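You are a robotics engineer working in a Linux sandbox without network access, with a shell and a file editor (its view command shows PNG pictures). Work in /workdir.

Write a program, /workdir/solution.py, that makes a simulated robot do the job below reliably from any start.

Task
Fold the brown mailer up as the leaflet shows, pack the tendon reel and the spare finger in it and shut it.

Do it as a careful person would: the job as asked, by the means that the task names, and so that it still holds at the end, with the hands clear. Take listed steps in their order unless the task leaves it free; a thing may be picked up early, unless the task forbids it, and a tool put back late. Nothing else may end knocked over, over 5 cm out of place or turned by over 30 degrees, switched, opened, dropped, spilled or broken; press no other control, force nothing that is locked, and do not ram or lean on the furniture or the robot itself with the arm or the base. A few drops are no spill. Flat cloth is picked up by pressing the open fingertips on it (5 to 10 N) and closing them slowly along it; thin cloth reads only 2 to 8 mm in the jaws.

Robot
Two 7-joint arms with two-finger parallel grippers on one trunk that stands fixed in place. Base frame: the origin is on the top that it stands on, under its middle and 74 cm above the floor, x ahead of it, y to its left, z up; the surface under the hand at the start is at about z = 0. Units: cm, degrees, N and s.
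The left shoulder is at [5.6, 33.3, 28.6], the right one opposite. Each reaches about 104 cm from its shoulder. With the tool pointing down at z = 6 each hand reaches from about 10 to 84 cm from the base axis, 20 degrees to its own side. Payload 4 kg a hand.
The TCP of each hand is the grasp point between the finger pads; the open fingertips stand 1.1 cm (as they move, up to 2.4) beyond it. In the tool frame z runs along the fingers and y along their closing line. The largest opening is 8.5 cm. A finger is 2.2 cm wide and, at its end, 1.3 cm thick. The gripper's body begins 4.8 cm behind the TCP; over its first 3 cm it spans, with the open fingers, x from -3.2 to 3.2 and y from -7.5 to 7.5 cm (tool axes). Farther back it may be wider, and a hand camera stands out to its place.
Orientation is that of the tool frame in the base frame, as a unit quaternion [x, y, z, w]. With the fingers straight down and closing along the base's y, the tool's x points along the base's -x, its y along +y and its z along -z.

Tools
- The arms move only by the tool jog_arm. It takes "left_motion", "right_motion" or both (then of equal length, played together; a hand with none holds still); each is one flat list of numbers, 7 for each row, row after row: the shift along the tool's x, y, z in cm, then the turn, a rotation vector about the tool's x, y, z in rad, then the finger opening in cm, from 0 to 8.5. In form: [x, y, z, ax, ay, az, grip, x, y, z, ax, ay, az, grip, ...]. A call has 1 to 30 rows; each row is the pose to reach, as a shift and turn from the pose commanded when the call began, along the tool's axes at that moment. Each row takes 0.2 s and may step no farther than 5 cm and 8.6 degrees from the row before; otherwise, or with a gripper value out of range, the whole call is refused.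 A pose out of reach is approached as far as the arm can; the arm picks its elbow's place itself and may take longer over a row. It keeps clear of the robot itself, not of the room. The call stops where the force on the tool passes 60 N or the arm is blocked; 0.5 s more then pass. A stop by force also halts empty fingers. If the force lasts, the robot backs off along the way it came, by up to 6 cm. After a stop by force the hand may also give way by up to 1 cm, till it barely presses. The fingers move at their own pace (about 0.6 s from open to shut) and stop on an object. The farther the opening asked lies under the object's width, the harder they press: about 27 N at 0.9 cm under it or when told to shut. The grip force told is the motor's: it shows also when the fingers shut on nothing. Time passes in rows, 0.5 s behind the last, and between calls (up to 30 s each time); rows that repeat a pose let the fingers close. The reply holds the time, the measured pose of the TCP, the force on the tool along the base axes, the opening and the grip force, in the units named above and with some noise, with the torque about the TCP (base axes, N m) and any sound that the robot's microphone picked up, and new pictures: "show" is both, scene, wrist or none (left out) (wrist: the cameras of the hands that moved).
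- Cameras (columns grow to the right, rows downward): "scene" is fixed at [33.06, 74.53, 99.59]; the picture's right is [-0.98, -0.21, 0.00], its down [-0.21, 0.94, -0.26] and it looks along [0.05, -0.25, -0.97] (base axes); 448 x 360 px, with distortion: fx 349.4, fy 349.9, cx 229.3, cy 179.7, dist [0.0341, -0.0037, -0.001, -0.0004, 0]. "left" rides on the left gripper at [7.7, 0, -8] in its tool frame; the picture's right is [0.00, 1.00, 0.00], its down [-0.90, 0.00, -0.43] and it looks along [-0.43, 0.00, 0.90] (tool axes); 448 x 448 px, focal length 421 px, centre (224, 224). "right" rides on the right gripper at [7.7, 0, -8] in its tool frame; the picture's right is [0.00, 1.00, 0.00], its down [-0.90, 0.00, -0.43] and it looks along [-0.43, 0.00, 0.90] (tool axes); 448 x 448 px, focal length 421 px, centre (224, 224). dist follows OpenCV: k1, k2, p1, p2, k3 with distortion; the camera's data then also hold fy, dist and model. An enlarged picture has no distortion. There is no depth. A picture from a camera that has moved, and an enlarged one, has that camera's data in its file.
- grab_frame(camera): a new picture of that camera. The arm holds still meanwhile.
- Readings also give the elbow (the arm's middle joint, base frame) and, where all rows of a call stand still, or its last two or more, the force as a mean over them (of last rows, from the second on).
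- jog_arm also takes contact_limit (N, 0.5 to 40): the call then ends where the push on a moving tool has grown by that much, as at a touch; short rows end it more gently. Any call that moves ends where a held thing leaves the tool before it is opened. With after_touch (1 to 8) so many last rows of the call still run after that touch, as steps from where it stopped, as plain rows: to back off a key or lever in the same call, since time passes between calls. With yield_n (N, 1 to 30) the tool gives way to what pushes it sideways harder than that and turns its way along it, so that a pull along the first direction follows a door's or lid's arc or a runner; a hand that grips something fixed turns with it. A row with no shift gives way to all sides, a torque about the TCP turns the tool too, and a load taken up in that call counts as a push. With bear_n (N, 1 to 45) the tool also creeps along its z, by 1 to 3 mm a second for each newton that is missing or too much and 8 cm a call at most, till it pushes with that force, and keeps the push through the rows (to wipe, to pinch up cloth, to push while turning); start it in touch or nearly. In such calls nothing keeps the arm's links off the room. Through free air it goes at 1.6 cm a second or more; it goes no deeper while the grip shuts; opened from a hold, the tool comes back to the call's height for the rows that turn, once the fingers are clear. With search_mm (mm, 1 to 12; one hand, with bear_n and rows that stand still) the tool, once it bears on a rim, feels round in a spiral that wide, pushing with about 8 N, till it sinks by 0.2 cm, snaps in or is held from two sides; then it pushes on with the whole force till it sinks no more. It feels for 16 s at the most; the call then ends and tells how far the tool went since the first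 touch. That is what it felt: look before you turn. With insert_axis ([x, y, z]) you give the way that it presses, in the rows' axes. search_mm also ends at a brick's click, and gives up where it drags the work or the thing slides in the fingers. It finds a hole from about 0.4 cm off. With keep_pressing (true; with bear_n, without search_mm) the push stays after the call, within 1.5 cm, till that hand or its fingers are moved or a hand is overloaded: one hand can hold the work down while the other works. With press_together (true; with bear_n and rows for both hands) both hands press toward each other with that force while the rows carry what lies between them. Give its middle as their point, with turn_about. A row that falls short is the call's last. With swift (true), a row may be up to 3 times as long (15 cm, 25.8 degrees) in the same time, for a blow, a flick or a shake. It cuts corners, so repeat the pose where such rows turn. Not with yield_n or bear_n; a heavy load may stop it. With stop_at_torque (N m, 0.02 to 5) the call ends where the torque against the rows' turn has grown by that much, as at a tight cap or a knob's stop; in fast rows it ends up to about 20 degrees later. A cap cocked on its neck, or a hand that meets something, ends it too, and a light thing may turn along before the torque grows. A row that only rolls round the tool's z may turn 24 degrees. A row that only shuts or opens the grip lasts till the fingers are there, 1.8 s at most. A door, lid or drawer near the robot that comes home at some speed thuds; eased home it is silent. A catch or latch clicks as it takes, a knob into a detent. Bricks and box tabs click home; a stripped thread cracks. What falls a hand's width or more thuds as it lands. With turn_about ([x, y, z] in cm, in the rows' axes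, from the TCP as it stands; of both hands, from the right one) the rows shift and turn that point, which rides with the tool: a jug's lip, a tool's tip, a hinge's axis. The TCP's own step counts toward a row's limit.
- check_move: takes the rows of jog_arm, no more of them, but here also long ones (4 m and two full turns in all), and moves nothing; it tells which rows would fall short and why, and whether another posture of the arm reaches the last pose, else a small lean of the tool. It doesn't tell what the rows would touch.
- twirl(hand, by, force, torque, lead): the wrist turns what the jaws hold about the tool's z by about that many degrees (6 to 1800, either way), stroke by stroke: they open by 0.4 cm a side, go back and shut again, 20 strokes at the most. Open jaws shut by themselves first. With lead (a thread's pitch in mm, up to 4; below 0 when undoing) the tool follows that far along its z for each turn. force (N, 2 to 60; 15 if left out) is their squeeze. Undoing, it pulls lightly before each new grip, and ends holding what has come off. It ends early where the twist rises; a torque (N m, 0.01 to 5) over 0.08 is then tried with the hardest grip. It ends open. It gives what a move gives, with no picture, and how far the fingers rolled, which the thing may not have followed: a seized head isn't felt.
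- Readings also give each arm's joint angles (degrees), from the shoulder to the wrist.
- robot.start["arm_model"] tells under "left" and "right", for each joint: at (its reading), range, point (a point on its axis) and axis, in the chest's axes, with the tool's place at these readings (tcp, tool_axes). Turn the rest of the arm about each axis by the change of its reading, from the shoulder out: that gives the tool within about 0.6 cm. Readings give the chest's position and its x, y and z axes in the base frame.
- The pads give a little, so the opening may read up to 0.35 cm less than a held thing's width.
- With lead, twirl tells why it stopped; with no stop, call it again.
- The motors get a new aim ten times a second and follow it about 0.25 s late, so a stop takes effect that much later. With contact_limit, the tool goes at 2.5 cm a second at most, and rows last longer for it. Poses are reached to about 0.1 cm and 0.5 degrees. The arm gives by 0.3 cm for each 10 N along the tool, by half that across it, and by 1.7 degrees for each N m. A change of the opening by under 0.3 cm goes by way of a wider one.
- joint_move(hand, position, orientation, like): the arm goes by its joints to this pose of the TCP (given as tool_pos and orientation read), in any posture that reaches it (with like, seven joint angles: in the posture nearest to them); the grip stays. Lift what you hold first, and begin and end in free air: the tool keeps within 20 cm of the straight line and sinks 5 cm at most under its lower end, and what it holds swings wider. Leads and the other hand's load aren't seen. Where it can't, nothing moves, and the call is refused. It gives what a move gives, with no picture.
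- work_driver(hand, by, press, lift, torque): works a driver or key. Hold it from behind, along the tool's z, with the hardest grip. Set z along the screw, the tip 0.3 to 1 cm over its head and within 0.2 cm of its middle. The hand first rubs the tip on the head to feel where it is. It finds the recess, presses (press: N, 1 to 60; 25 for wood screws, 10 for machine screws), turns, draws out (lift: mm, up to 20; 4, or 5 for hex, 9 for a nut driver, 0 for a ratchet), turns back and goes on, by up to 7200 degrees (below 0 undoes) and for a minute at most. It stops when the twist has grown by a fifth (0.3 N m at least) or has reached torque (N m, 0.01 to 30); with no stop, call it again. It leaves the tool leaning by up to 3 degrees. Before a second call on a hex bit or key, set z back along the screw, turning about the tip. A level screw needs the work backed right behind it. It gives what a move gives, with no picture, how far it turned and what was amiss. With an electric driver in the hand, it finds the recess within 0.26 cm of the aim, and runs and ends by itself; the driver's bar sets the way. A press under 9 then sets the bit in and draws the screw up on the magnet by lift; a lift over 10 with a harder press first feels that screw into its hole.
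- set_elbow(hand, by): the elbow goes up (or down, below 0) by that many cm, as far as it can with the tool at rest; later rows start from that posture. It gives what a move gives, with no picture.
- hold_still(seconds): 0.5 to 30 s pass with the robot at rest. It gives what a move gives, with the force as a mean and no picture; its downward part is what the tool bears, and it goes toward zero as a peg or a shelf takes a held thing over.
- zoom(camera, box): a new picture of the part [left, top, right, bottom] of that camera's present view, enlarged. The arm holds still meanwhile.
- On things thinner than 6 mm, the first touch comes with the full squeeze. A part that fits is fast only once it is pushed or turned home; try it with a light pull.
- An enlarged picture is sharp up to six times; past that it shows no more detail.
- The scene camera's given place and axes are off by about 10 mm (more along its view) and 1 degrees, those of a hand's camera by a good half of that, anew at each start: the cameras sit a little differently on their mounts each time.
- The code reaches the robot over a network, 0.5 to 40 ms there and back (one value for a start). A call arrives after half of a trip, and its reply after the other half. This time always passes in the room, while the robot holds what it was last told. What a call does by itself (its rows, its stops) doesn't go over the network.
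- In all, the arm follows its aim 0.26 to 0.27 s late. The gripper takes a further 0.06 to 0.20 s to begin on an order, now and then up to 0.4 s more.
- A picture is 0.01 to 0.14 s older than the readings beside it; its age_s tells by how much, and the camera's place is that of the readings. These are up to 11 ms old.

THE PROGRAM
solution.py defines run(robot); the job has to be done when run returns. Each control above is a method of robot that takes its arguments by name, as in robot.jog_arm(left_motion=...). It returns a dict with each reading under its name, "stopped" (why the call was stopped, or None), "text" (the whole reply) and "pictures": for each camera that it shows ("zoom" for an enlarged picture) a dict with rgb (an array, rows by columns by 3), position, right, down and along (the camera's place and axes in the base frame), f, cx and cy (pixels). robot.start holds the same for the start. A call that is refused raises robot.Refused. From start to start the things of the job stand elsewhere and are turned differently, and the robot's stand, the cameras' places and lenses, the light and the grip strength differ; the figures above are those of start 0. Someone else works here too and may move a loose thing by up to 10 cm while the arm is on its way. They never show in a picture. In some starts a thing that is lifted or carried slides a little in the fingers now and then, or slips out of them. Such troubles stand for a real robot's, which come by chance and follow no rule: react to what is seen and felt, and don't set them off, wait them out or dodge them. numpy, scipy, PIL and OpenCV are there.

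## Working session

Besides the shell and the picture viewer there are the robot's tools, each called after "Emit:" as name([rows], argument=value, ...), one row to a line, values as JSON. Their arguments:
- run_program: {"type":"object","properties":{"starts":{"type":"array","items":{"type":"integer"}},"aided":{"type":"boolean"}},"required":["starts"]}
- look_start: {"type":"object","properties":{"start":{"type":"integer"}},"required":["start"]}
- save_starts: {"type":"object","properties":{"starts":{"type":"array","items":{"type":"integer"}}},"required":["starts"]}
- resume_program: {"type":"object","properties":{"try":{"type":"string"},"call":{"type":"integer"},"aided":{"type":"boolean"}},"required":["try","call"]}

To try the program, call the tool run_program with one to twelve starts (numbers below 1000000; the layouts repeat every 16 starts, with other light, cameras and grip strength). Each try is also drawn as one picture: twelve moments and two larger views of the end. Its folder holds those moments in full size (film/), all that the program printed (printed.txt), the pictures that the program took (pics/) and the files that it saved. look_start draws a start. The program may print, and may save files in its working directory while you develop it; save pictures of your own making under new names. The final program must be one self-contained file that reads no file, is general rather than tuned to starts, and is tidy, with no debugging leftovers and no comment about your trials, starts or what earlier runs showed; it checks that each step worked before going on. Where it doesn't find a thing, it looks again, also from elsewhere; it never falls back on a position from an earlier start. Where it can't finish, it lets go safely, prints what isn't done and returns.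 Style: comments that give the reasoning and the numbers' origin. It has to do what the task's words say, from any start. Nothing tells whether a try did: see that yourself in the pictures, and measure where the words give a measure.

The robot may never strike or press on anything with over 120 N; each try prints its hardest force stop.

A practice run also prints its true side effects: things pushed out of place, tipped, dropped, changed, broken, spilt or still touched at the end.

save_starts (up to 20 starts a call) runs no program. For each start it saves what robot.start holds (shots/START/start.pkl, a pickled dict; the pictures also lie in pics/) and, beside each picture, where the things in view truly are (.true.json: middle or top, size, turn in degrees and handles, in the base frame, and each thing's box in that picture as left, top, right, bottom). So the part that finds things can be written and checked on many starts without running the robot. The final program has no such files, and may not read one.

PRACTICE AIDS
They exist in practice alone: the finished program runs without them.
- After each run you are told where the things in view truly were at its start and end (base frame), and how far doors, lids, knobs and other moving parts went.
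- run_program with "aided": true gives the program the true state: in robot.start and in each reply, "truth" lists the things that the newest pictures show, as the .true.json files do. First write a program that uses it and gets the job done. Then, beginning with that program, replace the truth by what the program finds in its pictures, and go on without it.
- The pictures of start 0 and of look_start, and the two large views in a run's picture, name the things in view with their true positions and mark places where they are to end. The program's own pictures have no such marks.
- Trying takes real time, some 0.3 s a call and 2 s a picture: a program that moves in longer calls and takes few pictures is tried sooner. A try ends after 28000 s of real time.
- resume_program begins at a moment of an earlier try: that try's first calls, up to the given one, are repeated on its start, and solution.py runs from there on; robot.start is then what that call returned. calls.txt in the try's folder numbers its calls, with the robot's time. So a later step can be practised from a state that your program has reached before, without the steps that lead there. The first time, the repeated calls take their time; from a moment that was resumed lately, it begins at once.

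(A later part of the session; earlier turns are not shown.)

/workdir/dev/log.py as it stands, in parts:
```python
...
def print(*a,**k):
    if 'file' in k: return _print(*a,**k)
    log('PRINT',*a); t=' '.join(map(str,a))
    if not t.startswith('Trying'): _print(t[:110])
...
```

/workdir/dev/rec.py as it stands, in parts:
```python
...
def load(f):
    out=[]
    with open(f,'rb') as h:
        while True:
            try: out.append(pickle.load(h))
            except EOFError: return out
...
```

```bash
cd /workdir; cat dev/mock.py | head -80; cat src/c_plan.py | head -210
```

```text
import sys,glob,os,pickle,time
os.makedirs('/tmp/mock',exist_ok=True); S=int(sys.argv[1]); os.makedirs(f'/tmp/mock/{S}',exist_ok=True); os.chdir(f'/tmp/mock/{S}')
for f in sorted(glob.glob('/workdir/src/[a-g]_*.py'))+['/workdir/dev/tables.py']: exec(compile(open(f).read(),f,'exec'))
rng=np.random.default_rng(S); L={k:np.array(v,float) for k,v in LAY[S%16].items()}; L.setdefault('leaflet',np.array(LEAF.get(S%16,(0,0,0)),float))
STEP=['']
class Robot:
    class Refused(Exception): pass
    def __init__(s):
        st=pickle.load(open(f'/workdir/shots/{S%16}/start.pkl','rb')); s.t=0
        s.P={h:Pose(np.array(st[h+'_tool_pos'])+[0,0,15],Rotation.from_quat(st[h+'_orientation']).as_matrix(),8.5) for h in HANDS}; s.start=s.read()
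    def read(s,stopped=None):
        r=dict(t=s.t,stopped=stopped,text='click'*('side' in STEP[0]))
        for h,P in s.P.items(): r|={h+'_tool_pos':P.p,h+'_orientation':Rotation.from_matrix(P.R).as_quat(),h+'_grip_width':P.grip,h+'_wrist_force':[0,0,0],h+'_wrist_torque':[0,0,0],h+'_elbow':posture(h,P.p,P.R)[0]}
        return r
    def jog_arm(s,**k):
        h=[h for h in HANDS if h+'_motion' in k][0]; rows=np.reshape(k[h+'_motion'],(-1,7)); P=JOB[0].arms.aim[h]; r=rows[-1]; s.t+=.5+.2*len(rows); stop=None; d=P.R@r[:3]
        assert len(rows)<=30 and 0<=rows[:,6].min() and rows[:,6].max()<=8.5
        if k.get('contact_limit',9)<3: d=d*.55; stop='touch as much as was asked'
        if 'bear_n' in k: w=P.R@k['insert_axis']; d=d-w*k['bear_n']*(.015+.015*(w@P.R[:,2])**2)
        g={3.8:5,.6:1.8}.get(round(r[6],3),max(r[6],.23))
        s.P[h]=Pose(P.p+d,P.R@Rotation.from_rotvec(r[3:6]).as_matrix(),g); return s.read(stop)
def view(self,hand): return hand_camera(self.arms.pose(hand),COLUMNS)
Looking.view=view
def survey(j):
    j.room=j.arms.room=Room(table_of(S),L['leaflet']); j.site=L['brown mailer']+(S>15)*rng.normal(size=3)*[2,2,3]
    for i in LOOKS: j.note(i,L[i.name]+(S>15)*rng.normal(size=3)*[2,2,20])
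    c=[]
    for h in HANDS*3: c+=j.look_at_card(c,[h])
    print('calibration views',len(c),file=LOGF)
    for i in LOOKS: j.locate(i)
Looking.survey=survey
def read_card(v,site,folds,names=None): return Fit(site+(S>15)*rng.normal(size=3)*[.3,.3,1],folds,1.*bool(v),.1)
def fit_card(v,site,folds,reach=0): return Fit(site,folds,1.,.1)
def find_item(v,item,table,near): return np.array([*near[:2],near[2] if table else 0]),1.
Arms.elbows=lambda s,h,rows:posture(h,*stacked(rows)[:2])[0]
Arms.raise_elbow=lambda *a:None
Holding.even_out=lambda *a:None
Bending.start_flap=lambda self,h,lift,b:b.p-rot(Z,self.site[2])@lift.out*1.3
SAVE=False
exec(compile(open('/workdir/dev/log.py').read(),'log.py','exec'))
@wrapm(Looking,'look_at')
def _(old,self,*a,**k):
    t=time.time(); NT[0]=0; r=old(self,*a,**k)
    if not r or NT[0]>1 or time.time()-t>3: log('   look',a[1],len(r),'tries',NT[0],f'{time.time()-t:.1f}s')
    return r
NT=[0]
@wrapm(Job,'attempt')
def _(old,self,steps):
    STEP[0]=steps[0].title; return old(self,steps)
@wrapm(Flying,'try_flights')
def _(old,self,f):
    NT[0]+=1; return old(self,f)
run(Robot()); _print(S,'  ',f'{time.time()-T0:.0f}s cpu, sim {JOB[0].arms.reading["t"]:.0f}s, calls {NCALL[0]}')

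# ---------------------------------------------------------------------------- the room

Thing = namedtuple('Thing', 'site size')           # lying on the table: (x, y, yaw) and its box


def to_local(site, points):
    return (np.asarray(points, float) - [site[0], site[1], 0]) @ rot(Z, site[2])


class Table(namedtuple('Table', 'yaw low high')):
    """Its extent along its own axes; its +Y is towards the wall."""

    def depth(self, points):
        """How far inside its edge."""
        q = to_local((0, 0, self.yaw), points)[..., :2]
        return np.minimum(q - self.low, self.high - q).min(-1)


def box_distance(points, low, high):
    beyond = np.maximum(np.subtract(low, points), points - high)
    return norm(np.maximum(beyond, 0)) + np.minimum(beyond.max(-1), 0)


def rod_distance(points, a, b, radius):
    a, b = np.array(a, float), np.array(b, float)
    along = np.clip((points - a) @ (b - a) / ((b - a) @ (b - a)), 0, 1)
    return norm(points - a - along[..., None] * (b - a)) - radius


class Room:
    """Distance to everything that must not be touched, kept on a grid."""
    CORNER, CELL, SHAPE = (-66, -105, 0), 1.5, (112, 141, 56)

    def __init__(self, table=None, leaflet=None):
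        self.table, self.leaflet = table, leaflet
        self.points = p = np.moveaxis(np.indices(self.SHAPE, 'f4'), 0, -1) * self.CELL + np.array(self.CORNER, 'f4')
        columns = [rod_distance(p, shoulder - 40 * Z, shoulder, 4.7) for shoulder in SHOULDER.values()]
        trunk = [np.maximum(norm(p[..., :2] + (1.5, 0)) - 4.6, p[..., 2] - 9),    # its foot,
                 box_distance(p, (-12, -3, 8), (8, 3, 13)),                       # its bracket
                 rod_distance(p, (-1, 0, 10), (-22, 0, 75), 3.5)]                 # and its pole
        around = [np.full(self.SHAPE, 99.)]
        if leaflet is not None:                                                   # an easel leaning back
            q = to_local(leaflet, p)
            around.append(np.maximum(box_distance(q, (-21.3, -9.8, -9), (21.3, 300, 27)),
                                     -(q[..., 1] + 9.8) * 0.87 + q[..., 2] * 0.49))
        if table is not None:
            # The wall is behind the table.  At either end, a counter of the usual size (90 cm high,
            # 62 deep) may stand against that wall, with jars on it a hand's length from its edge.
            q = to_local((0, 0, table.yaw), p) - [0, table.high[1], 0]
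            q[..., 0] = np.maximum(q[..., 0] - table.high[0], table.low[0] - q[..., 0])
            around += [-q[..., 1], box_distance(q, (2.5, -63, -9), (300, 99, 16.5)), box_distance(q, (14, -60, -9), (300, 99, 38))]
        self.trunk, self.own, self.furniture = (np.minimum.reduce(parts).astype('f4')
                                                for parts in (trunk, trunk + columns, around))
        self.set_things([])

    def set_things(self, things):
        self.around = self.furniture.copy()
        for thing in things:
            q = to_local(thing.site, self.points[:, :, :12])
            half = np.array(thing.size) / 2
            near = box_distance(q, -half * [1, 1, 9], half * [1, 1, 2])
            self.around[:, :, :12] = np.minimum(self.around[:, :, :12], near)
        self.grid = np.minimum(self.own, self.around)

    def gap(self, points, grid=None):
        """Interpolated between the cells; OpenCV does that for two axes many times faster than SciPy."""
        x, y, z = (np.clip((np.asarray(points)[..., k].astype('f4').ravel() - self.CORNER[k]) / self.CELL, 0, size - 1.05)
                   for k, size in enumerate(self.SHAPE))
        sheet, width = (self.grid if grid is None else grid).reshape(-1, self.SHAPE[2]), min(len(x), 4096)
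        if not width:
            return np.zeros(np.shape(points)[:-1])
        columns, rows = (np.resize(part, (-(-len(x) // width), width)) for part in (z, y + np.floor(x) * self.SHAPE[1]))
        near, far = (cv2.remap(sheet[skip:], columns, rows, cv2.INTER_LINEAR).ravel()[:len(x)] for skip in (0, self.SHAPE[1]))
        return (near + (far - near) * (x - np.floor(x))).reshape(np.shape(points)[:-1])

    def arm_gap(self, balls, first=0):
        """The two balls next to the shoulder are left out: they always overlap its own column."""
        keep = np.r_[first:len(BALLS) + 5, -3:0]
        return (self.gap(balls[..., keep, :]) - ARM_RADII[keep]).min(-1)


# ---------------------------------------------------------------------------- choosing strokes and sites

def placed(sites, poses):
    """Poses of the mailer frame in the base frame; arrays of sites and of poses broadcast."""
    sites = np.asarray(sites, float)
    turn = rot(Z, sites[..., 2])
    return Pose(apply(turn, poses.p) + sites * [1, 1, 0], turn @ poses.R, poses.grip)


def shifted(poses, by):
    return [pose._replace(p=pose.p + by) for pose in poses]


def picked(poses, *index):
    return Pose(*(part[index] for part in poses))


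def comfort(room, hand, poses):
    """Least margin of each pose, to the joints' limits and (less 1 cm) to the room."""
    ease = posture(hand, poses.p, poses.R)[2]
    fine = ease > 0
    balls = arm_balls(hand, poses.p[fine], poses.R[fine], np.broadcast_to(poses.grip, ease.shape)[fine])[0]
    ease[fine] = np.minimum(ease[fine], room.arm_gap(balls) - 1)
    return ease


def margins(room, step, sites, worker, wanted=0.):
    """Margins of a step's strokes and of its holds at each site; over 3 cm is as good as any.

    Whatever has fallen below the wanted margin is not looked at any further.
    """
    strokes = np.tile(np.minimum(3 * step.stroke_room, step.limit[worker]), (len(sites), 1))
    for key in range(step.keys.p.shape[1]):
        i, j = np.nonzero(strokes > wanted)
        strokes[i, j] = np.minimum(strokes[i, j], comfort(room, worker, placed(sites[i], picked(step.keys, j, key))))
    if step.kind == 'wall':                                       # it begins at table height: best not at the table's edge
        beside = placed(sites[:, None], picked(step.keys, slice(None), 1))
        support = room.table.depth(beside.p + beside.R[..., 2] * 2.4)
        strokes = np.minimum(strokes, 0.4 + np.maximum(abs(support + 1) - 2.2, 0))
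    if not step.may_hold:
        return strokes, np.full((len(sites), 1), 3.)
    holds = np.minimum(3 * step.hold_room, 3) * ((strokes > wanted) @ (2 * step.apart > wanted))
    for poses in (step.hovers, step.hold_poses):
        i, j = np.nonzero(holds > wanted)
        poses = placed(sites[i], picked(poses, j))
        holds[i, j] = np.minimum(holds[i, j], comfort(room, OTHER[worker], poses))
    pressing = np.array([hold.kind in ('base', 'flap') for hold in step.holds])[j]
    holds[i, j] = np.minimum(holds[i, j], np.where(pressing, room.table.depth(poses.p + poses.R[..., 2] * 2) - 4.5, 3))
    return strokes, holds


def best_margin(room, step, sites, wanted):
    """For each site, the margin of the step's best pair of stroke and hold."""
    best = np.full(len(sites), -9.)
    for worker, k in itertools.product(HANDS, range(0, len(sites), 300)):
        strokes, holds = margins(room, step.prepare(), sites[k:k + 300], worker, wanted)
        for i in np.nonzero((strokes.max(1) > wanted) & (holds.max(1) > wanted))[0]:
            best[k + i] = max(best[k + i], np.minimum(np.minimum(strokes[i, :, None], holds[i]), 2 * step.apart).max())
    return best


Plan = namedtuple('Plan', 'margin worker number stroke hold')


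def plans(room, step, site, held=None):
    """The ways to do a step where the mailer lies, best first; `held` is the (hand, hold) in use."""
    @functools.cache
    def working(worker, i):
        poses = placed(site, stacked(step.strokes[i]))
        return comfort(room, worker, poses).min(), arm_balls(worker, *poses)[0][::4]

    options = []
    for worker in HANDS:
        (strokes,), (holds,) = margins(room, step.prepare(), site[None], worker)
        for i in np.nonzero(strokes > 0)[0]:
            strokes[i] = min(strokes[i], working(worker, i)[0])
        pairs = np.minimum(np.minimum(strokes[:, None], holds), 2 * step.apart)
        merit = pairs + 0.15 * (strokes[:, None] + holds + np.minimum(step.apart, 4)) - step.twist / 60
        merit -= 0.03 * lean_of(step.keys.R[:, 2, None])          # upright is surer
        for hand, number in step.tried:                           # what has failed is likely to fail again
            merit -= (hand == worker) * (0.3 + (np.arange(len(strokes))[:, None] == number))
        if step.may_hold:
            merit -= 0.01 * lean_of(step.hold_poses.R)
            merit += [held is not None and held[0] != worker and held[1] is hold for hold in step.holds]
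        options += [(-merit[i, j], pairs[i, j], worker, i, j) for i, j in zip(*np.nonzero(pairs > 0))]
    for _, margin, worker, i, j in sorted(options)[:200]:
        if step.may_hold:
            one, other = working(worker, i)[1], arm_balls(OTHER[worker], *placed(site, step.holds[j].pose))[0]
            links = slice(len(BALLS), None)
            if min(balls_gap(one, ARM_RADII, other[links], LINK_RADII).min(),
                   balls_gap(one[:, links], LINK_RADII, other, ARM_RADII).min()) < 2.5:
                continue
        yield Plan(margin, worker, i, step.strokes[i], step.holds[j])


class Slides:
    """All the sites that the card can be slid to without brushing anything, and the ways there."""
    REACH, CELL, TURN = 32, 1.0, 5

    def __init__(self, room, site, folds, tight=False):
        self.room = room
        rim = np.concatenate([on_panel(name, along_outline(panel.outline, 3), folds) for name, panel in PANELS.items()])
        self.rim = rim[np.unique((rim / 1.5).round(), axis=0, return_index=True)[1]]
        steps = np.arange(-self.REACH, self.REACH + 1) * self.CELL
        # A flat blank can only be drawn along under the fingertips, which does not turn it.
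        turns = np.arange(0, 360, self.TURN) if 'front wall' in folds else [0]
        self.sites = site + np.stack(np.meshgrid(steps, steps, turns, indexing='ij'), -1)
        self.start, self.pinched = np.array(site, float), 'front wall' in folds
        dots, unheld = raised_dots(folds), raised_dots(folds, set(PANELS) - {'front wall'})
        self.holds = [hold for hold in HOLDS if hold.kind in (('pinch',) if self.pinched else ('base', 'flap'))
                      and min(hand_gap(hold.pose._replace(grip=hold.hover.grip), dots, slice(2, None)),
                              hand_gap(hold.pose, unheld), hand_gap(hold.hover, dots)) > 0.4]
        # A flat flap fits under an arm's column, but is only taken there if it starts there or room is tight.
        flat = self.rim[:, 2] < 0.5
        tight = tight or (flat.any() and self.clearance(self.start, room.own, self.rim[flat]) < 0.15)
        parts = (room.around, self.rim), (room.own, self.rim[~flat]), (room.trunk if tight else room.own, self.rim[flat])
        self.tests = [(grid, rim, self.clearance(self.start, grid, rim) - 0.15) for grid, rim in parts if len(rim)]
        free = np.stack([self.is_clear(layer) for layer in np.moveaxis(self.sites, 2, 0)], -1)
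        regions = ndimage.label(np.tile(free, 3), np.ones((3, 3, 3)))[0]      # three times round, as yaws wrap
        free = (regions == regions[self.REACH, self.REACH, len(turns)]).reshape(*free.shape[:2], 3, -1).any(2) & free
        free[free] = self.can_hold(self.sites[free])
        index = np.arange(free.size).reshape(free.shape)
        links = []
        for move in itertools.product((-1, 0, 1), repeat=3):
            if move > (0, 0, 0) and abs(move[2]) < len(turns):
                neighbour = np.roll(index, move, (0, 1, 2))
                both = free & free.flat[neighbour]
                both[[0, -1]] = both[:, [0, -1]] = False
```

```bash
cd /workdir; sed -n 211,410p src/c_plan.py
```

```text
                cost = norm(np.multiply(move, (self.CELL, self.CELL, self.TURN * 0.2)))
                links.append((index[both], neighbour[both], np.full(both.sum(), cost)))
        a, b, cost = map(np.concatenate, zip(*links))
        self.cost, self.previous = dijkstra(sparse.csr_matrix((cost, (a, b)), shape=(free.size,) * 2), False,
                                            index[self.REACH, self.REACH, 0], return_predecessors=True)
        self.coarse = (index[2::3, 2::3, ::2] if len(turns) > 1 else index[::2, ::2]).ravel()
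        self.sites = self.sites.reshape(-1, 3)

    def clearance(self, sites, grid=None, rim=None):
        return self.room.gap(to_world(sites[..., None, :], self.rim if rim is None else rim), grid).min(-1)

    def is_clear(self, sites):
        """A card that starts close to something may take a while to get clear."""
        corners = to_world(sites[..., None, :], np.pad(PANELS['base'].outline, ((0, 0), (0, 1))))
        support = self.room.table.depth(corners)
        away = norm((sites - self.start)[..., :2]) + abs(wrap((sites - self.start)[..., 2])) * 0.2
        free = (support.mean(-1) > 4) | (away < 6)
        for grid, rim, at_start in self.tests:
            free[free] = self.clearance(sites[free], grid, rim) > np.minimum(at_start + 0.08 * away[free], 1.2)
        return free

    def hold_margin(self, hand, hold, sites):
        poses = placed(sites, hold.pose._replace(grip=np.full(len(sites), hold.pose.grip)))
        support = 9 if self.pinched else self.room.table.depth(poses.p + poses.R[..., 2] * 2) - 4.5
        return np.minimum(comfort(self.room, hand, poses), support)

    def can_hold(self, sites):
        found = site_distance(sites, self.start) < 0.1
        for hold, hand in itertools.product(sorted(self.holds, key=lambda hold: hold.pose.R[2, 2]), HANDS):
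            if not found.all():
                found[~found] = self.hold_margin(hand, hold, sites[~found]) > 0.8
        return found

    def route(self, goal):
        """Sites along the way to one of self.sites, with the grid's stairs cut off."""
        cells = [goal]
        while self.previous[cells[-1]] >= 0:
            cells.append(self.previous[cells[-1]])
        sites = self.sites[cells[::-1]]
        sites[:, 2] = np.unwrap(sites[:, 2], period=360)
        route, k = [sites[0]], 0
        while k < len(sites) - 1:
            for j in range(len(sites) - 1, k, -1):
                line = np.linspace(sites[k], sites[j], j - k + 1)[1:]
                if j == k + 1 or (self.is_clear(line).all() and self.can_hold(line).all()):
                    break
            route += list(np.linspace(sites[k], sites[j], 3 * (j - k) + 1)[1:])
            k = j
        return np.array(route)


def site_distance(a, b):
    """Five degrees count as much as a centimetre."""
    change = np.subtract(a, b)
    return np.hypot(norm(change[..., :2]), wrap(change[..., 2]) * 0.2)


def better_site(room, slides, steps, wanted, to_pick=()):
    """The index of the reachable site that suits the longest run of the coming steps, or None.

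    The box keeps a hand's width from the points `to_pick`, if it can.
    """
    cells = np.nonzero(np.isfinite(slides.cost))[0]
    cells = cells if len(cells) < 1500 else np.intersect1d(cells, slides.coarse)
    cells = cells[slides.clearance(slides.sites[cells]) > np.clip(slides.clearance(slides.start) - 0.15, 0.5, 1.2)]
    for site in steps[0].barred:
        cells = cells[site_distance(slides.sites[cells], site) > 7]
    for point in to_pick:
        roomy = norm(to_world(slides.sites[cells, None], slides.rim)[..., :2] - point[:2]).min(-1) > 10
        cells = cells[roomy] if roomy.sum() > 50 else cells
    least, runs = np.full(len(cells), 2.), []
    for step in steps:
        least = np.minimum(least, best_margin(room, step, slides.sites[cells], wanted))
        cells, least = cells[least > wanted], least[least > wanted]
        if not len(cells):
            break
        order = np.argsort(slides.cost[cells] * 0.02 - least)
        runs.append(cells[order[:45:3]])
        cells, least = cells[order[:1500]], least[order[:1500]]
    for count in range(len(runs), 0, -1):                         # so far the arms were looked at one by one
        for cell in runs[count - 1]:
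            found = (next(plans(room, step, slides.sites[cell]), None) for step in steps[:count])
            if all(plan and plan.margin > wanted for plan in found):
                return cell
    return None


# ---------------------------------------------------------------------------- ways through free air

def polar(hand, pose):
    """A pose as heading and distance from the arm's column, height, lean (2) and roll.

    The roll is counted as the last joint counts it, so that straight lines in these numbers
    never run through that joint's end.
    """
    offset, axis = pose.p - SHOULDER[hand], pose.R[:, 2]
    lean = lean_of(pose.R) * -axis[:2] / (norm(axis[:2]) + 1e-12)
    straight = leaned(pose.R, lean + 1e-12, -norm(lean))
    elbow, wrist, _ = posture(hand, pose.p, pose.R)
    joint = heading((wrist - elbow) @ pose.R)
    roll = joint + wrap(heading(straight[:, 0]) - heading(offset) - joint)
    return np.array([heading(offset), norm(offset[:2]), pose.p[2], *lean, roll])


def from_polar(hand, rows, grip):
    rows = np.asarray(rows, float)
    p = SHOULDER[hand] * [1, 1, 0] + rot(Z, rows[:, 0])[..., 0] * rows[:, 1:2] + rows[:, 2:3] * Z
    lean = Rotation.from_rotvec(np.radians(np.stack([-rows[:, 4], rows[:, 3], 0 * rows[:, 0]], -1))).as_matrix()
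    return Pose(p, lean @ upright(rows[:, 0] + rows[:, 5]), np.full(len(rows), grip))


POLAR_CM = np.array([0.75, 1, 1, 0.5, 0.5, 0.4])                 # what a unit of each is worth as a way


def polar_line(a, b):
    return np.linspace(a, b, int(norm((b - a) * POLAR_CM) / 1.5) + 2)[1:]


def air_route(room, hand, start, goal, other_balls, card_dots, load, until):
    """Poses from start to goal that keep clear of everything, or None.

    Tried in turn: straight, up and over, and (until that processor time) two random trees grown
    towards each other.  `load` are balls (x, y, z, radius) in the tool frame.  Next to its ends a
    way need be no roomier than they are.
    """
    ends = np.array([polar(hand, start), polar(hand, goal)])
    load = np.reshape(load, (-1, 4))

    def gaps(rows):
        poses = from_polar(hand, rows, goal.grip)
        balls, ease = arm_balls(hand, *poses)
        found = [ease + 1.5, room.arm_gap(balls), balls_gap(balls, ARM_RADII, other_balls, ARM_RADII) - 0.5,
                 (balls[..., 2] - ARM_RADII).min(-1) - 0.5, [hand_gap(Pose(*pose), card_dots) for pose in zip(*poses)]]
        if len(load):
            carried = poses.p[:, None] + load[:, :3] @ np.swapaxes(poses.R, -1, -2)
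            found += [(room.gap(carried) - load[:, 3]).min(-1), balls_gap(carried, load[:, 3], other_balls, ARM_RADII),
                      balls_gap(carried, load[:, 3], card_dots, np.zeros(len(card_dots))),
                      room.table.depth(poses.p) - 4]                  # what slips out is to land on the table
        return np.transpose(found)

    at_ends = gaps(ends)
    if at_ends[1, 2] < -0.5:                                      # the other arm is where this one is to go
        return None

    def free_run(a, b):
        """The rows from a towards b, as far as they are free."""
        rows = polar_line(a, b)
        away = norm((rows[:, None] - ends) * POLAR_CM)
        wanted = np.minimum((at_ends + 0.05 * away[..., None]).min(1), 1.6) - 0.15
        return rows[np.logical_and.accumulate((gaps(rows) >= wanted).all(1))]

    def is_free(a, b):
        return len(free_run(a, b)) == len(polar_line(a, b))

    def grown():
        random = np.random.default_rng(0)
        trees = [[[end]] for end in ends]                         # each node is its way from the root
        for k in itertools.takewhile(lambda _: time.process_time() < until, range(200)):
            aim = ends[random.integers(2)] + (random.normal(size=6) * [30, 12, 6, 16, 16, 50] + [0, 0, 14, 0, 0, 0]) * random.random()
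            met = []
            for tree in trees[::(-1) ** k]:
                way = min(tree, key=lambda way: norm((way[-1] - aim) * POLAR_CM))
                run = free_run(way[-1], aim)
                if not len(run):
                    break
                tree.append(way + [run[-1]])
                met.append(tree[-1])
                if len(met) == 2 and np.allclose(run[-1], aim):
                    there, back = met[::(-1) ** k]
                    return there + back[-2::-1]
                aim = run[-1]
        return None

    simple = [ends] + [[ends[0], *(np.r_[end[:2], max(end[2], height), end[3:]] for end in ends), ends[1]]
                       for height in (ends[:, 2].max() + 3, 20, 28, 36)]
    corners = next((way for way in simple if all(map(is_free, way, way[1:]))), None)
    corners = grown() if corners is None else corners
    if corners is None:
        return None
    rows, k = [], 0
    while k < len(corners) - 1:                                   # leave out the corners that are not needed
        j = next(j for j in range(len(corners) - 1, k, -1) if j == k + 1 or is_free(corners[k], corners[j]))
        rows, k = rows + list(polar_line(corners[k], corners[j])), j
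    return [Pose(*pose) for pose in zip(*from_polar(hand, rows, goal.grip))]


def resting_poses(room, hand, near, avoid):
    """High, upright poses for an idle hand that keep clear of these arm balls, nearest first."""
    rows = np.array(list(itertools.product(range(-150, 151, 12), (30, 38, 46, 54), (27, 34), [0], [0], (-90, 0, 90))))
    poses = from_polar(hand, rows, near.grip)
    balls = arm_balls(hand, *poses)[0]
    margin = np.minimum(comfort(room, hand, poses), balls_gap(balls[:, None], ARM_RADII, avoid, ARM_RADII).min(1) / 2.5)
    cost = norm((rows - polar(hand, near)) * POLAR_CM) - 12 * np.minimum(margin, 4)
    return [Pose(*(part[k] for part in poses)) for k in np.argsort(cost) if margin[k] > 1.5]
```

```bash
cd /workdir; cat src/e_views.py
```

```text
# ---------------------------------------------------------------------------- pictures

CAMERA_AT = np.array([7.7, 0, -8])                               # a hand's camera, in the tool frame
CAMERA_AXES = np.array([[0, 1, 0], [-0.903, 0, -0.43], [-0.43, 0, 0.903]]).T
COLUMNS = np.array([(*shoulder[:2], z, 5.0) for shoulder in SHOULDER.values() for z in range(2, 33, 5)]
                   + [(-1.5, 0, 3, 5.5), (-7, 0, 10.5, 4.5), (-1, 0, 10.5, 4.5), (5, 0, 10.5, 4.5)]
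                   + [(-1 - 21 * share, 0, 10 + 65 * share, 3.8) for share in np.linspace(0, 1, 15)])


def robot_balls(*arms):
    return np.concatenate([COLUMNS] + [np.column_stack([balls, ARM_RADII]) for balls in arms])


class Lens:
    """What has been learnt about one hand's camera."""

    def __init__(self):
        self.error = np.zeros(6)          # of its mount: shift in cm and turn in degrees, along its own axes
        self.wood = None                  # redness and yellowness of the table, under this camera's colour cast


class Camera:
    """A pinhole camera among balls (x, y, z, radius) that hide things from it."""

    def __init__(self, p, R, balls, lens, f=421., centre=(224, 224), size=(448, 448)):
        self.p, self.R, self.lens = np.array(p, float), np.array(R, float), lens
        self.f, self.centre, self.size = f, np.array(centre) - 0.5, np.array(size)
        self.balls = balls[norm(balls[:, :3] - self.p) > balls[:, 3] + 1.5]

    def placed(self):
        error = self.lens.error
        return self.p + self.R @ error[:3], self.R @ cv2.Rodrigues(np.radians(error[3:]))[0]

    def pixels(self, points):
        p, R = self.placed()
        q = (points - p) @ R
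        return q[..., :2] / np.maximum(q[..., 2:], 0.01) * self.f + self.centre

    def sees(self, points, border=6):
        """Which points are in the picture and not behind the robot."""
        pixels = self.pixels(points)
        seen = ((pixels >= border) & (pixels <= self.size - 1 - border)).all(-1)
        rays, centres = points[seen] - self.p, self.balls[:, :3] - self.p
        ahead = unit(rays) @ centres.T
        along = np.clip(ahead, 0, norm(rays)[:, None])
        seen[seen] = ((centres ** 2).sum(-1) - 2 * along * ahead + along ** 2 > (self.balls[:, 3] + 0.5) ** 2).all(-1)
        return seen


class View(Camera):
    """A picture from a hand's camera."""

    def __init__(self, picture, balls, lens):
        super().__init__(picture['position'], np.transpose([picture[axis] for axis in ('right', 'down', 'along')]), balls, lens,
                         picture['f'], (picture['cx'], picture['cy']), picture['rgb'].shape[1::-1])
        self.rgb = picture['rgb']
        # In log ratios a colour cast is a mere offset.  Grain and gloss move the wood's colour along
        # the line R/G = 0.45 G/B, so redness is counted from that line: card 0.05, dark red floor 0.3.
        red, green, blue = cv2.split(np.log(cv2.GaussianBlur(self.rgb.astype('f4'), (0, 0), 1.2) + 4))
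        self.yellow = green - blue
        self.red = red - green - 0.45 * self.yellow
        self.light = green

    def hidden(self):
        """NaN where the robot stands before the table, else 0."""
        pixels = np.moveaxis(np.mgrid[2:self.size[1]:4, 2:self.size[0]:4][::-1], 0, -1)
        p, R = self.placed()
        rays = np.insert((pixels - self.centre) / self.f, 2, 1, -1) @ R.T
        seen = self.sees(p - rays * p[2] / np.minimum(rays[..., 2:], -0.01), 0)
        return cv2.resize(np.where(seen, 0, np.nan).astype('f4'), tuple(self.size), interpolation=cv2.INTER_NEAREST)

    @functools.lru_cache(maxsize=64)
    def looks_like(self, kind):
        """1 for the pixels of that kind of surface, 0 for the others."""
        red, yellow = self.red - self.lens.wood[0], self.yellow - self.lens.wood[1]
        wood, grey = (abs(yellow) < 0.18) & (abs(red) < 0.13), (yellow < -0.2) & (abs(red) < 0.11)
        dim = self.light < (np.median(self.light[wood]) if wood.any() else 0) - 0.35
        return self.hidden + {
            'wood': wood, 'table': wood & (abs(red + 0.015) < 0.05), 'card': wood * np.clip((red - 0.01) / 0.035, 0, 1),
            'white': grey & ~dim, 'dark': grey & dim, 'floor': (red > 0.15) & (yellow < -0.15),
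            'red': red > 0.45, 'blue': yellow < -0.62}[kind]


def table_colour(views):
    """The table is the least red of the wooden things in the room, and fills most of the pictures."""
    red, yellow = (np.concatenate([getattr(view, name)[::4, ::4].ravel() for view in views]) for name in ('red', 'yellow'))
    red, yellow = (values[abs(yellow - 0.4) < 0.17] for values in (red, yellow))
    mode = np.percentile(red, 20)
    for _ in range(6):
        near = abs(red - mode) < 0.015
        mode = red[near].mean()
    return mode, np.median(yellow[near])


def hand_camera(pose, balls):
    return Camera(pose.p + pose.R @ CAMERA_AT, pose.R @ CAMERA_AXES, balls, Lens())


def looking_poses(target, distance):
    """Open hands all round whose camera has the target a little above the middle of its picture."""
    ray = unit(CAMERA_AXES @ (0, -0.08, 1))
    leans = [(0, 0)] + list(itertools.product(range(0, 360, 45), (20, 38)))
    R = np.array([leaned(upright(yaw), rot(Z, towards) @ X, lean) for yaw in range(0, 360, 30) for towards, lean in leans])
    R = R[(R @ ray)[:, 2] < -0.7]                                 # no flatter than 45 degrees
    return Pose(target - R @ (CAMERA_AT + ray * distance), R, np.full(len(R), OPEN))


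# ---------------------------------------------------------------------------- finding things by their colours

def level_grid(centre, reach, cell):
    steps = np.arange(-round(reach / cell), round(reach / cell) + 1) * cell
    return np.stack(np.meshgrid(centre[0] + steps, centre[1] + steps, [0], indexing='ij'), -1)[:, :, 0]


def mosaic(views, kind, points):
    """For a grid of points: the share of the pictures that show this kind of surface there, or NaN."""
    layers = np.array([cv2.remap(view.looks_like(kind).astype('f4'), view.pixels(points).astype('f4'), None,
                                 cv2.INTER_LINEAR, borderValue=np.nan) for view in views])
    count = np.isfinite(layers).sum(0)
    return np.nansum(layers, 0) / np.where(count, count, np.nan)


def best_stretch(values):
    """Start and end of the run of values with the greatest sum."""
    sums = np.r_[0, np.cumsum(values)]
    end = np.argmax(sums - np.minimum.accumulate(sums))
    return np.argmin(sums[:end + 1]), end


def find_table(views, blank):
    """The rectangle with the most table and the least else; its front is the side with the most floor beyond."""
    reach, cell = 110, 0.5
    grid = level_grid((0, 0), reach, cell)
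    top, white, floor = (mosaic(views, kind, grid) for kind in ('table', 'white', 'floor'))
    worth = np.nan_to_num(1.5 * top + 0.4 * white - floor - 0.5, nan=-0.02).astype('f4')     # the leaflet stands on it
    worth[(norm(grid - to_world(blank, 5 * Y)) < 24) & ~(floor > 0.1)] = 0.3

    def rectangle(yaw):
        cells = ((grid @ rot(Z, yaw).T + reach) / cell).astype('f4')
        turned = cv2.remap(worth, cells[..., 1], cells[..., 0], cv2.INTER_LINEAR)
        x0, x1 = best_stretch(np.maximum(turned, 0).sum(1) - 1)
        for _ in range(2):
            y0, y1 = best_stretch(turned[x0:x1].sum(0))
            x0, x1 = best_stretch(turned[:, y0:y1].sum(1))
        return turned[x0:x1, y0:y1].sum(), Table(yaw, np.array([x0, y0]) * cell - reach, np.array([x1 - 1, y1 - 1]) * cell - reach)

    def floor_in_front(table):
        q = to_local((0, 0, table.yaw), grid[floor > 0.5])
        return ((q[:, 0] > table.low[0]) & (q[:, 0] < table.high[0]) & (abs(q[:, 1] - table.low[1] + 12) < 12)).sum()

    yaw = max(range(0, 90, 3), key=lambda yaw: rectangle(yaw)[0])
    yaw = max(yaw + np.arange(-2, 2, 0.25), key=lambda yaw: rectangle(yaw)[0])
    tables = [rectangle(float(wrap(yaw + turn)))[1] for turn in (0, 90, 180, 270)]
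    return max(sorted(tables, key=lambda table: table.high[1] - table.low[1])[:2], key=floor_in_front)


def match(views, pattern, grid, yaws, allowed=True):
    """The site on a grid that a pattern fits best, and the fit: 1 at best, 0 for nothing.

    A pattern lists (kind of surface, points in the thing's frame, weight); a negative weight
    tells where that surface is not to be seen.
    """
    cell, size = grid[1, 0, 0] - grid[0, 0, 0], len(grid)
    border = int(max(norm(points[:, :2]).max() for _, points, _ in pattern) / cell) + 2
    wide = level_grid(grid[size // 2, size // 2], (size // 2 + border) * cell, cell)

    @functools.cache
    def layer(kind, z):
        return np.nan_to_num(mosaic(views, kind, wide + Z * z)).astype('f4')

    fits = np.zeros((len(yaws), size, size), 'f4')
    for fit, yaw in zip(fits, yaws):
        for kind, points, weight in pattern:
            corners = (points @ rot(Z, yaw).T / cell + border).round().astype(int)
            for (i, j, _), z in zip(corners, points[:, 2]):
                fit += weight / len(points) * layer(kind, z)[i:i + size, j:j + size]
    fits = np.where(allowed, fits, -9)
    best, cells = np.unravel_index(fits.argmax(), fits.shape), np.argwhere(fits >= fits.max() - 0.01)
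    k, i, j = cells[(abs(cells - best) <= 8).all(1)].T            # the middle of a flat top
    return np.array([*grid[i, j, :2].mean(0), wrap(yaws[k].mean())]), float(fits[best])


def find(views, pattern, table=None, near=None, turns=(0, 180)):
    """Search the whole table, or near a site, with yaws of turns[0] +- turns[1]; then sharpen the best match."""
    radius = max(norm(points[:, :2]).max() for _, points, _ in pattern)
    cell = 1. if radius > 10 else 0.5
    grid = level_grid((15, 0), 85, cell) if near is None else level_grid(near, 14, cell)
    step = np.degrees(1.5 * cell / radius)
    yaws = turns[0] + np.linspace(-turns[1], turns[1], int(2 * turns[1] / step) + 1)
    site, _ = match(views, pattern, grid, yaws, table is None or table.depth(grid) > 1)
    return match(views, pattern, level_grid(site, 2 * cell, cell / 5), site[2] + np.linspace(-step, step, 9) * (turns[1] > 0))


def patch(xs, ys, zs):
    return np.array(list(itertools.product(xs, ys, zs)), float)


def ring(radius, z, count=20):
    return rot(Z, np.arange(count) * 360 / count) @ X * radius + Z * z


def easel_face(xs, zs):
    points = patch(xs, [-9.65], zs)
    return points + Y * points[:, 2:] * 0.563


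# Sizes and colours are from rectified close-ups.  The leaflet leans back on an easel; its margin is white.
LEAFLET = [('white', easel_face(np.linspace(-20.3, 20.3, 15), [0.6]), 0.5),
           ('white', easel_face(np.linspace(-20, 20, 13), (3, 7, 11, 15)), 0.5),
           ('table', easel_face((-20, -17, -10, 0, 10, 17, 20), (0.6, 3, 7, 11)), -0.7),
           ('white', patch(np.linspace(-20, 20, 15), (-10.6, -12.5), [0]), -0.7),
           ('white', easel_face((-26, -23.5, -22, 22, 23.5, 26), (0.6, 3)), -0.7)]
LOOKS = {
    FINGER: [('red', patch((-5.3, -4.5, 3.95, 5.3), (-0.3, 0.3), [1.5]), 0.35), ('red', patch((-6.3, -3.6, 3.1, 6.3), (-0.3, 0.3), [1.5]), -0.2),
             ('blue', patch((-2.3, -1.5, -0.65), (-0.55, 0.55), [1.5]), 0.35),
             ('wood', patch(np.linspace(-4.5, 4, 9), (-1.4, 1.4), [1.5]), 0.3), ('wood', patch(np.linspace(-4.5, 4, 9), (-0.6, 0.6), [1.5]), -0.3)],
    REEL: [('dark', ring(2.15, 1.7), 0.6), ('dark', ring(0.8, 1.7, 6), 0.4), ('dark', ring(2.9, 1.7), -0.6), ('dark', ring(3.8, 1.7), -0.4)]}


def find_item(views, item, table, near=None):
    return find(views, LOOKS[item], table, near, (0, 180 * (item is FINGER)))


def card_pattern(folds):
    """Card all along the inside of the mailer's outline, as seen from above, and none just outside it."""
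    dots = np.concatenate([on_panel(name, DOTS[name], folds) for name in PANELS])
    grid = level_grid((0, 5), 27, 1.5).reshape(-1, 3)
    gaps = norm(grid[:, None, :2] - dots[:, :2])
    grid[:, 2] = (np.where(gaps < gaps.min(1, keepdims=True) + 0.7, dots[:, 2], 0).max(1) / 3).round() * 3
    outside = gaps.min(1) > 0.9
    inward = norm(grid[:, None, :2] - grid[outside, :2]).min(1)
    return [('card', grid[~outside & (inward > 1.6) & (inward < 4)], 1), ('card', grid[outside & (gaps.min(1) < 2.6)], -1)]


# ---------------------------------------------------------------------------- fitting the card's edges

def _edges(name):
    """Points along a panel's outline and the way it runs there, without the creases of its flaps."""
    outline = PANELS[name].outline
    points, ways = [], []
    for a, b in zip(outline, np.roll(outline, -1, 0)):
        count = round(norm(b - a) / 0.7)
        points += [a + (b - a) * (k + 0.5) / count for k in range(count)]
        ways += [unit(b - a)] * count
    points, free = np.array(points), np.ones(len(points), bool)
    for flap in PANELS.values():
        if flap.parent == name:
            free &= ~within(flap.outline, points + 0.2 * flap.out[:2])
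    return points[free], np.array(ways)[free]


EDGES = {name: _edges(name) for name in PANELS}


def card_edges(folds, names=PANELS):
    """Points on the card's edges, a second set a little further along them, and which of them can show.

    A crease shows as an edge only once it is bent.
    """
    parts = []
    for name in names:
        panel, (points, ways) = PANELS[name], EDGES[name]
        shows = (abs(points @ panel.out[:2] - panel.crease) > 0.01) | (abs(folds.get(name, 0)) > 35) | (name == 'base')
        parts.append((on_panel(name, points, folds), on_panel(name, points + 0.1 * ways, folds), shows))
    return map(np.concatenate, zip(*parts))


def _shades(outline):
    """A panel's outline, 2 mm larger and with its last corner repeated so that all have eight."""
    grown = outline + 0.2 * np.sign(outline - outline.mean(0))
    return np.pad(grown, ((0, 8 - len(grown)), (0, 0)), 'edge')


SHADES = {name: _shades(panel.outline) for name, panel in PANELS.items()}


@functools.lru_cache(maxsize=8)
def shades(*folds):
    """The corners of all panels and the next corner of each; a panel's middle and its normal."""
    corners = np.array([on_panel(name, outline, dict(folds)) for name, outline in SHADES.items()])
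    return corners, np.roll(corners, -1, 1), corners.mean(1), np.array([placement(name, dict(folds))[0][:, 2] for name in SHADES])


def in_sight(camera, site, folds, points):
    """Which points (mailer frame) the camera sees, past the robot and the card itself.

    Every panel is convex: it hides what is inside the pyramid from the eye through its outline, and beyond it.
    """
    (corners, following, middles, normals), eye = shades(*folds.items()), to_local(site, camera.p)
    rays, faces = (points - eye).T, np.cross(corners - eye, following - eye)
    faces *= np.sign(faces @ (middles - eye)[..., None])
    inside = (faces.reshape(-1, 3) @ rays >= 0).reshape(len(faces), 8, -1).all(1)
    share = ((middles - eye) * normals).sum(1)[:, None] / (normals @ rays + 1e-9)
    return camera.sees(to_world(site, points)) & ~(inside & (share > 0) & ((1 - share) * norm(rays.T) > 0.5)).any(0)


def edge_profiles(view, points, further, reach):
    """How much of an edge (0 to 1) there is at each pixel across these edges, and the way across."""
    pixels = view.pixels(points)
    along = unit(view.pixels(further) - pixels)
    across = along @ [[0, 1], [-1, 0]]
    spots = (pixels[:, None, None] + across[:, None, None] * np.arange(-reach - 1, reach + 2)[:, None, None]
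             + along[:, None, None] * np.array([-3, 0, 3])[:, None]).astype('f4').reshape(len(points), -1, 2)
    squared = 0
    for image, typical in ((view.light, 0.045), (view.red, 0.016)):           # of a plain edge, over two pixels
        values = cv2.remap(image, spots, None, cv2.INTER_LINEAR, borderMode=cv2.BORDER_REPLICATE).reshape(len(points), -1, 3).mean(2)
        squared += ((values[:, 2:] - values[:, :-2]) / typical) ** 2
    ridge = squared / ndimage.maximum_filter1d(squared + 1e-9, 7, axis=1)     # keeps a strong edge as narrow as a weak one
    return squared / (1 + squared) * ridge ** 2, across


Fit = namedtuple('Fit', 'site folds share doubt')
MOUNT_DOUBT = np.array([0.4, 0.4, 0.6, 0.6, 0.6, 0.6])            # of a Lens.error, as the robot's data give it


def fit_card(views, site, folds, reach=1.5, calibrate=False, panels=PANELS):
    """Move the model so that its edges lie on those in the pictures.

    The unknowns are the site, the bent creases' angles and, to calibrate, the cameras' mounts.
    The site is first searched on a grid within `reach`; then all are drawn to the nearest edges,
    with a pull that narrows from round to round.  `share` is that of the model's edges that
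    were found, and `doubt` how unsure the site's x and y remain.
    """
    folds = {**folds, **locked(folds)}
    bent = [name for name in panels if folds.get(name) and name not in locked(folds)]
    lenses = list(dict.fromkeys(view.lens for view in views)) if calibrate else []
    doubts = np.concatenate([[3, 3, 6], [5.] * len(bent), *[MOUNT_DOUBT] * len(lenses)])
    first = np.concatenate([site, [folds[name] for name in bent], *[np.zeros(6)] * len(lenses)])
    values, offsets = first.copy(), np.arange(-45, 46)

    def state(values):
        for lens, error in zip(lenses, values[3 + len(bent):].reshape(-1, 6)):
            lens.error = error
        return values[:3], {**folds, **dict(zip(bent, values[3:]))}

    def measure():
        """Edge profiles, and by how many pixels each unknown moves each edge across itself."""
        moved = []
        for step in np.eye(len(values)) * 0.05:
            site, now = state(values + step)
            points = to_world(site, next(card_edges(now, panels)))
            moved.append([view.pixels(points) for view in views])
        site, now = state(values)
        points, further, shows = card_edges(now, panels)
        profiles, slopes = [np.zeros((0, len(offsets)))], [np.zeros((0, len(values)))]
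        for view, there in zip(views, np.swapaxes(moved, 0, 1)):
            seen = shows & in_sight(view, site, now, points)
            if seen.any():
                here, ahead = to_world(site, points[seen]), to_world(site, further[seen])
                profile, across = edge_profiles(view, here, ahead, offsets[-1])
                profiles.append(profile)
                slopes.append(((there[:, seen] - view.pixels(here)) * across).sum(-1).T / 0.05)
        return np.concatenate(profiles), np.concatenate(slopes)

    profiles, slopes = measure()
    if len(profiles) < 20:
        return Fit(site, folds, 0., 9.)
    # Edges that hang on unsure angles count for little in the search: their profiles are smeared.
    smear = np.hypot(norm(slopes[:, 3:] * doubts[3:]), 2)
    blurred = np.array([ndimage.gaussian_filter1d(row - row.mean(), width, mode='constant') for row, width in zip(profiles, smear)])
    steps = np.arange(-reach, reach + 0.1, 0.25)
    grid = np.array(list(itertools.product(steps, steps, steps[::2] * 3)))
    index = np.clip((grid @ slopes[:, :3].T).round().astype(int) - offsets[0], 0, len(offsets) - 1)
    values[:3] += grid[blurred[np.arange(len(blurred)), index].sum(1).argmax()]

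    for widths in ((1, 0.8, 0.6), (0.45, 0.3, 0.2), (0.1, 0.05, 0, 0)):
        (profiles, slopes), change = measure(), np.zeros(len(values))
        for width in np.repeat(widths, 3):
            spread = np.hypot(width * norm(slopes[:, 3:] * doubts[3:]), 1.5 + 2 * width)
            pull = profiles ** 2 * np.exp(-0.5 * ((offsets - (slopes @ change)[:, None]) / spread[:, None]) ** 2)
            found = pull.sum(1) / (pull.sum(1) + 0.15)
            # Neighbouring points err alike, so that each is worth a tenth of a measurement.
            weighted = slopes.T * found / spread ** 2 * 0.1
            covariance = np.linalg.inv(weighted @ slopes + np.diag(doubts ** -2.))
            change = covariance @ (weighted @ (pull @ offsets / (pull.sum(1) + 1e-9)) + (first - values) / doubts ** 2)
        values += change
    return Fit(*state(values), float((found > 0.5).mean()), float(np.sqrt(np.linalg.eigvalsh(covariance[:2, :2]).max())))


def family(names):
    """These panels and all that hang on them."""
    found = []
    for name, panel in PANELS.items():
        if name in names or panel.parent in found:
            found.append(name)
    return found


def edge_score(views, site, folds, panels):
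    """By how many the points of these panels' edges that are found outnumber those that are missed."""
    (points, further, shows), score = card_edges(folds, panels), 0
    for view in views:
        seen = shows & in_sight(view, site, folds, points)
        if seen.any():
            profile = edge_profiles(view, to_world(site, points[seen]), to_world(site, further[seen]), 3)[0]
            score += (2 * profile.max(1) - 1).sum()
    return score


SURE = 0.8                                # of the edges have to be found for a fit to count


def read_card(views, site, folds, step=None):
    """After a try at a step: place the card by the panels that it left alone, then try all shapes of the others."""
    moved = family(step.goal) if step else []
    rest, shapes = [name for name in PANELS if name not in moved], [folds]
    if 'back wall' in moved[:1] or 0 < folds.get('back wall', 0) < 35:
        # With that wall only just begun the card is tail-heavy, and may have rocked back onto it.
        shapes = [{**folds, 'base': angle} for angle in ((0, 7, 14, 21) if step else (0, folds['back wall']))]
    fit = None
    for shape in shapes:
        if fit is None or fit.share < 0.93:
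            other = fit_card(views, site, shape, panels=rest)
            fit = other if fit is None or other.share > fit.share + 0.04 else fit
    if step is None:
        return fit

    def score(shape):
        return edge_score(views, fit.site, shape, moved) - sum(abs(shape[name] - folds.get(name, 0)) for name in step.goal) / 50

    return fit_card(views, fit.site, max(step.outcomes(fit.folds), key=score), 0.5)
```

```bash
cd /workdir; cat > /tmp/bw.py <<'E'
import pickle,glob,os
for r in sorted(glob.glob('runs/07[14]_*')):
    o=[]
    for k in range(3,12):
        f=f'{r}/state{k}.pkl'
        if os.path.exists(f):
            D=pickle.load(open(f,'rb')); T=D['truth']; o.append(f"{k}:{D['reading']['t']:.0f}s {T['back wall']['now']:.0f}/{T['lid']['now'] if 'lid' in T else 0:.0f}")
    if o: print(r[5:],'  '.join(o))
E
python /tmp/bw.py; sed -n '/== 8 /,/find21/p' runs/074_start33/log.txt | cut -c1-190 | tail -22
```

```text
071_start16 3:490s 93/-46  4:617s 84/-44  5:646s 85/-44  6:810s 84/-44  7:841s 86/-44  8:891s 84/-44  9:928s 83/-44  10:1004s 83/-44  11:1100s 84/-44
071_start17 3:436s 94/-42  4:515s 82/-43  5:555s 82/-43  6:693s 74/-45  7:731s 82/-45  8:772s 83/-45  9:868s 83/-45  10:925s 83/-45  11:1038s 84/-45
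071_start19 3:337s 94/-44  4:484s 86/-45  5:514s 87/-45  6:669s 75/-46  7:707s 84/-46  8:752s 82/-45  9:869s 83/-45  10:927s 83/-45  11:1028s 84/-45
071_start20 3:387s 94/-46  4:588s 85/-42  5:620s 86/-42  6:677s 86/-42  7:716s 87/-43  8:765s 88/-43  9:861s 87/-43  10:929s 87/-43  11:1196s 87/-43
071_start23 3:417s 94/-46  4:536s 84/-45  5:575s 85/-45  6:729s 77/-45  7:766s 83/-45  8:818s 84/-45  9:915s 83/-45  10:988s 83/-45  11:1138s 84/-45
071_start24 3:428s 94/-43  4:604s 85/-43  5:648s 87/-43  6:707s 73/-43  7:742s 74/-44  8:873s 79/-44
071_start26 3:428s 94/-40
071_start27 3:360s 94/-44  4:513s 82/-44  5:550s 83/-44  6:787s 82/-44  7:822s 87/-44  8:864s 83/-44
074_start32 3:578s 93/-46
074_start33 3:486s 94/-40  4:609s 84/-44  5:639s 86/-44  6:693s 75/-44  7:727s 75/-44  8:854s 78/-45
074_start36 3:531s 95/-46  4:664s 85/-42  5:690s 86/-42  6:814s 76/-42  7:851s 84/-42  8:901s 86/-42  9:956s 86/-42  10:1017s 86/-42  11:1069s 86/-42
074_start39 3:462s 93/-47  4:597s 83/-45  5:621s 83/-45  6:673s 83/-45  7:707s 84/-45  8:753s 86/-45  9:804s 86/-45  10:865s 86/-45  11:952s 86/-45
074_start40 3:490s 94/-44  4:544s 84/-43  5:582s 86/-43  6:702s 76/-43  7:730s 81/-43  8:779s 82/-43  9:827s 83/-43  10:892s 83/-43  11:945s 84/-43
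074_start41 3:502s 94/-43  4:563s 86/-44  5:600s 87/-44  6:657s 75/-44  7:680s 79/-44  8:749s 80/-44  9:893s 83/-45  10:955s 83/-45  11:1009s 84/-45
074_start43 3:524s 94/-44  4:648s 82/-44  5:675s 83/-44  6:1097s 79/-44  7:1122s 85/-44  8:1163s 83/-44  9:1237s 84/-44  10:1300s 84/-44  11:1346s 84/-44
 854s c259 == 8 roll in and lock the right side [3237s] [ 31.6  39.2 -95.3]
 860s c260   bend right m 1.2 axis [-0. -0.  1.] cam [ 0. -1.  0.] tip [18.4 -1.2  7.7]
 866s c262     > -30 [11.2 -0.9  8.6] F [0. 0. 0.] g 4.64 0N row=81 rwt=38 riw=9 rbe=87 bw=78 
 869s c263     > -25 [ 8.8 -1.1  6.3] F [1. 0. 3.] g 4.64 0N row=90 rwt=68 riw=23 rbe=94 bw=79 
 870s c264     > -22 [ 6.7 -1.1  4.6] F [-1. -1.  2.] g 4.64 0N row=90 rwt=76 riw=38 rbe=95 bw=80 
 872s c265     > -19 [ 7.3 -1.   3. ] F [0. 0. 2.] g 3.17 1N row=89 rwt=74 riw=70 rbe=90 bw=80 
 874s c266     > -18 [ 7.6 -1.   3. ] F [-1. -1.  0.] g 2.61 0N row=89 rwt=73 riw=78 rbe=89 bw=80 
 876s c267     > -17 [ 7.9 -0.9  3.1] F [-2.  0.  0.] g 1.86 1N row=89 rwt=72 riw=90 rbe=89 bw=80 
 878s c268     > -16 [ 8.2 -0.9  3.2] F [-1.  0.  1.] g 1.49 1N row=89 rwt=67 riw=103 rbe=89 bw=80 
 885s c269     > -13 [ 8.4 -1.   3.1] F [1. 0. 0.] g 0.79 14N row=90 rwt=68 riw=112 rbe=90 bw=81 
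 888s c270     > -4 [ 8.4 -1.   3. ] F [ 8.  0. 16.] g 0.79 16N row=90 rwt=68 riw=112 rbe=90 bw=81 
 892s c271     > open [ 8.3 -0.9  4. ] F [-2. -1. -1.] g 1.15 1N row=90 rwt=62 riw=110 rbe=89 bw=81 
 896s c272     > pump [ 8.4 -1.   3.9] F [12. -3. 29.] g 0.79 26N row=90 rwt=64 riw=116 rbe=90 bw=81 
 898s c273     > end [ 8.3 -1.  10. ] F [1. 0. 0.] g 2.97 0N row=52 rwt=40 riw=69 rbe=81 bw=82 
 911s c278   find21 prior [-0.1  0.  -0.5] err [ 0.1  0.1 -0.4] 0.98/0.07 rbe=89(81) row=50(51) rwt=82(40) riw=14(69) 
```

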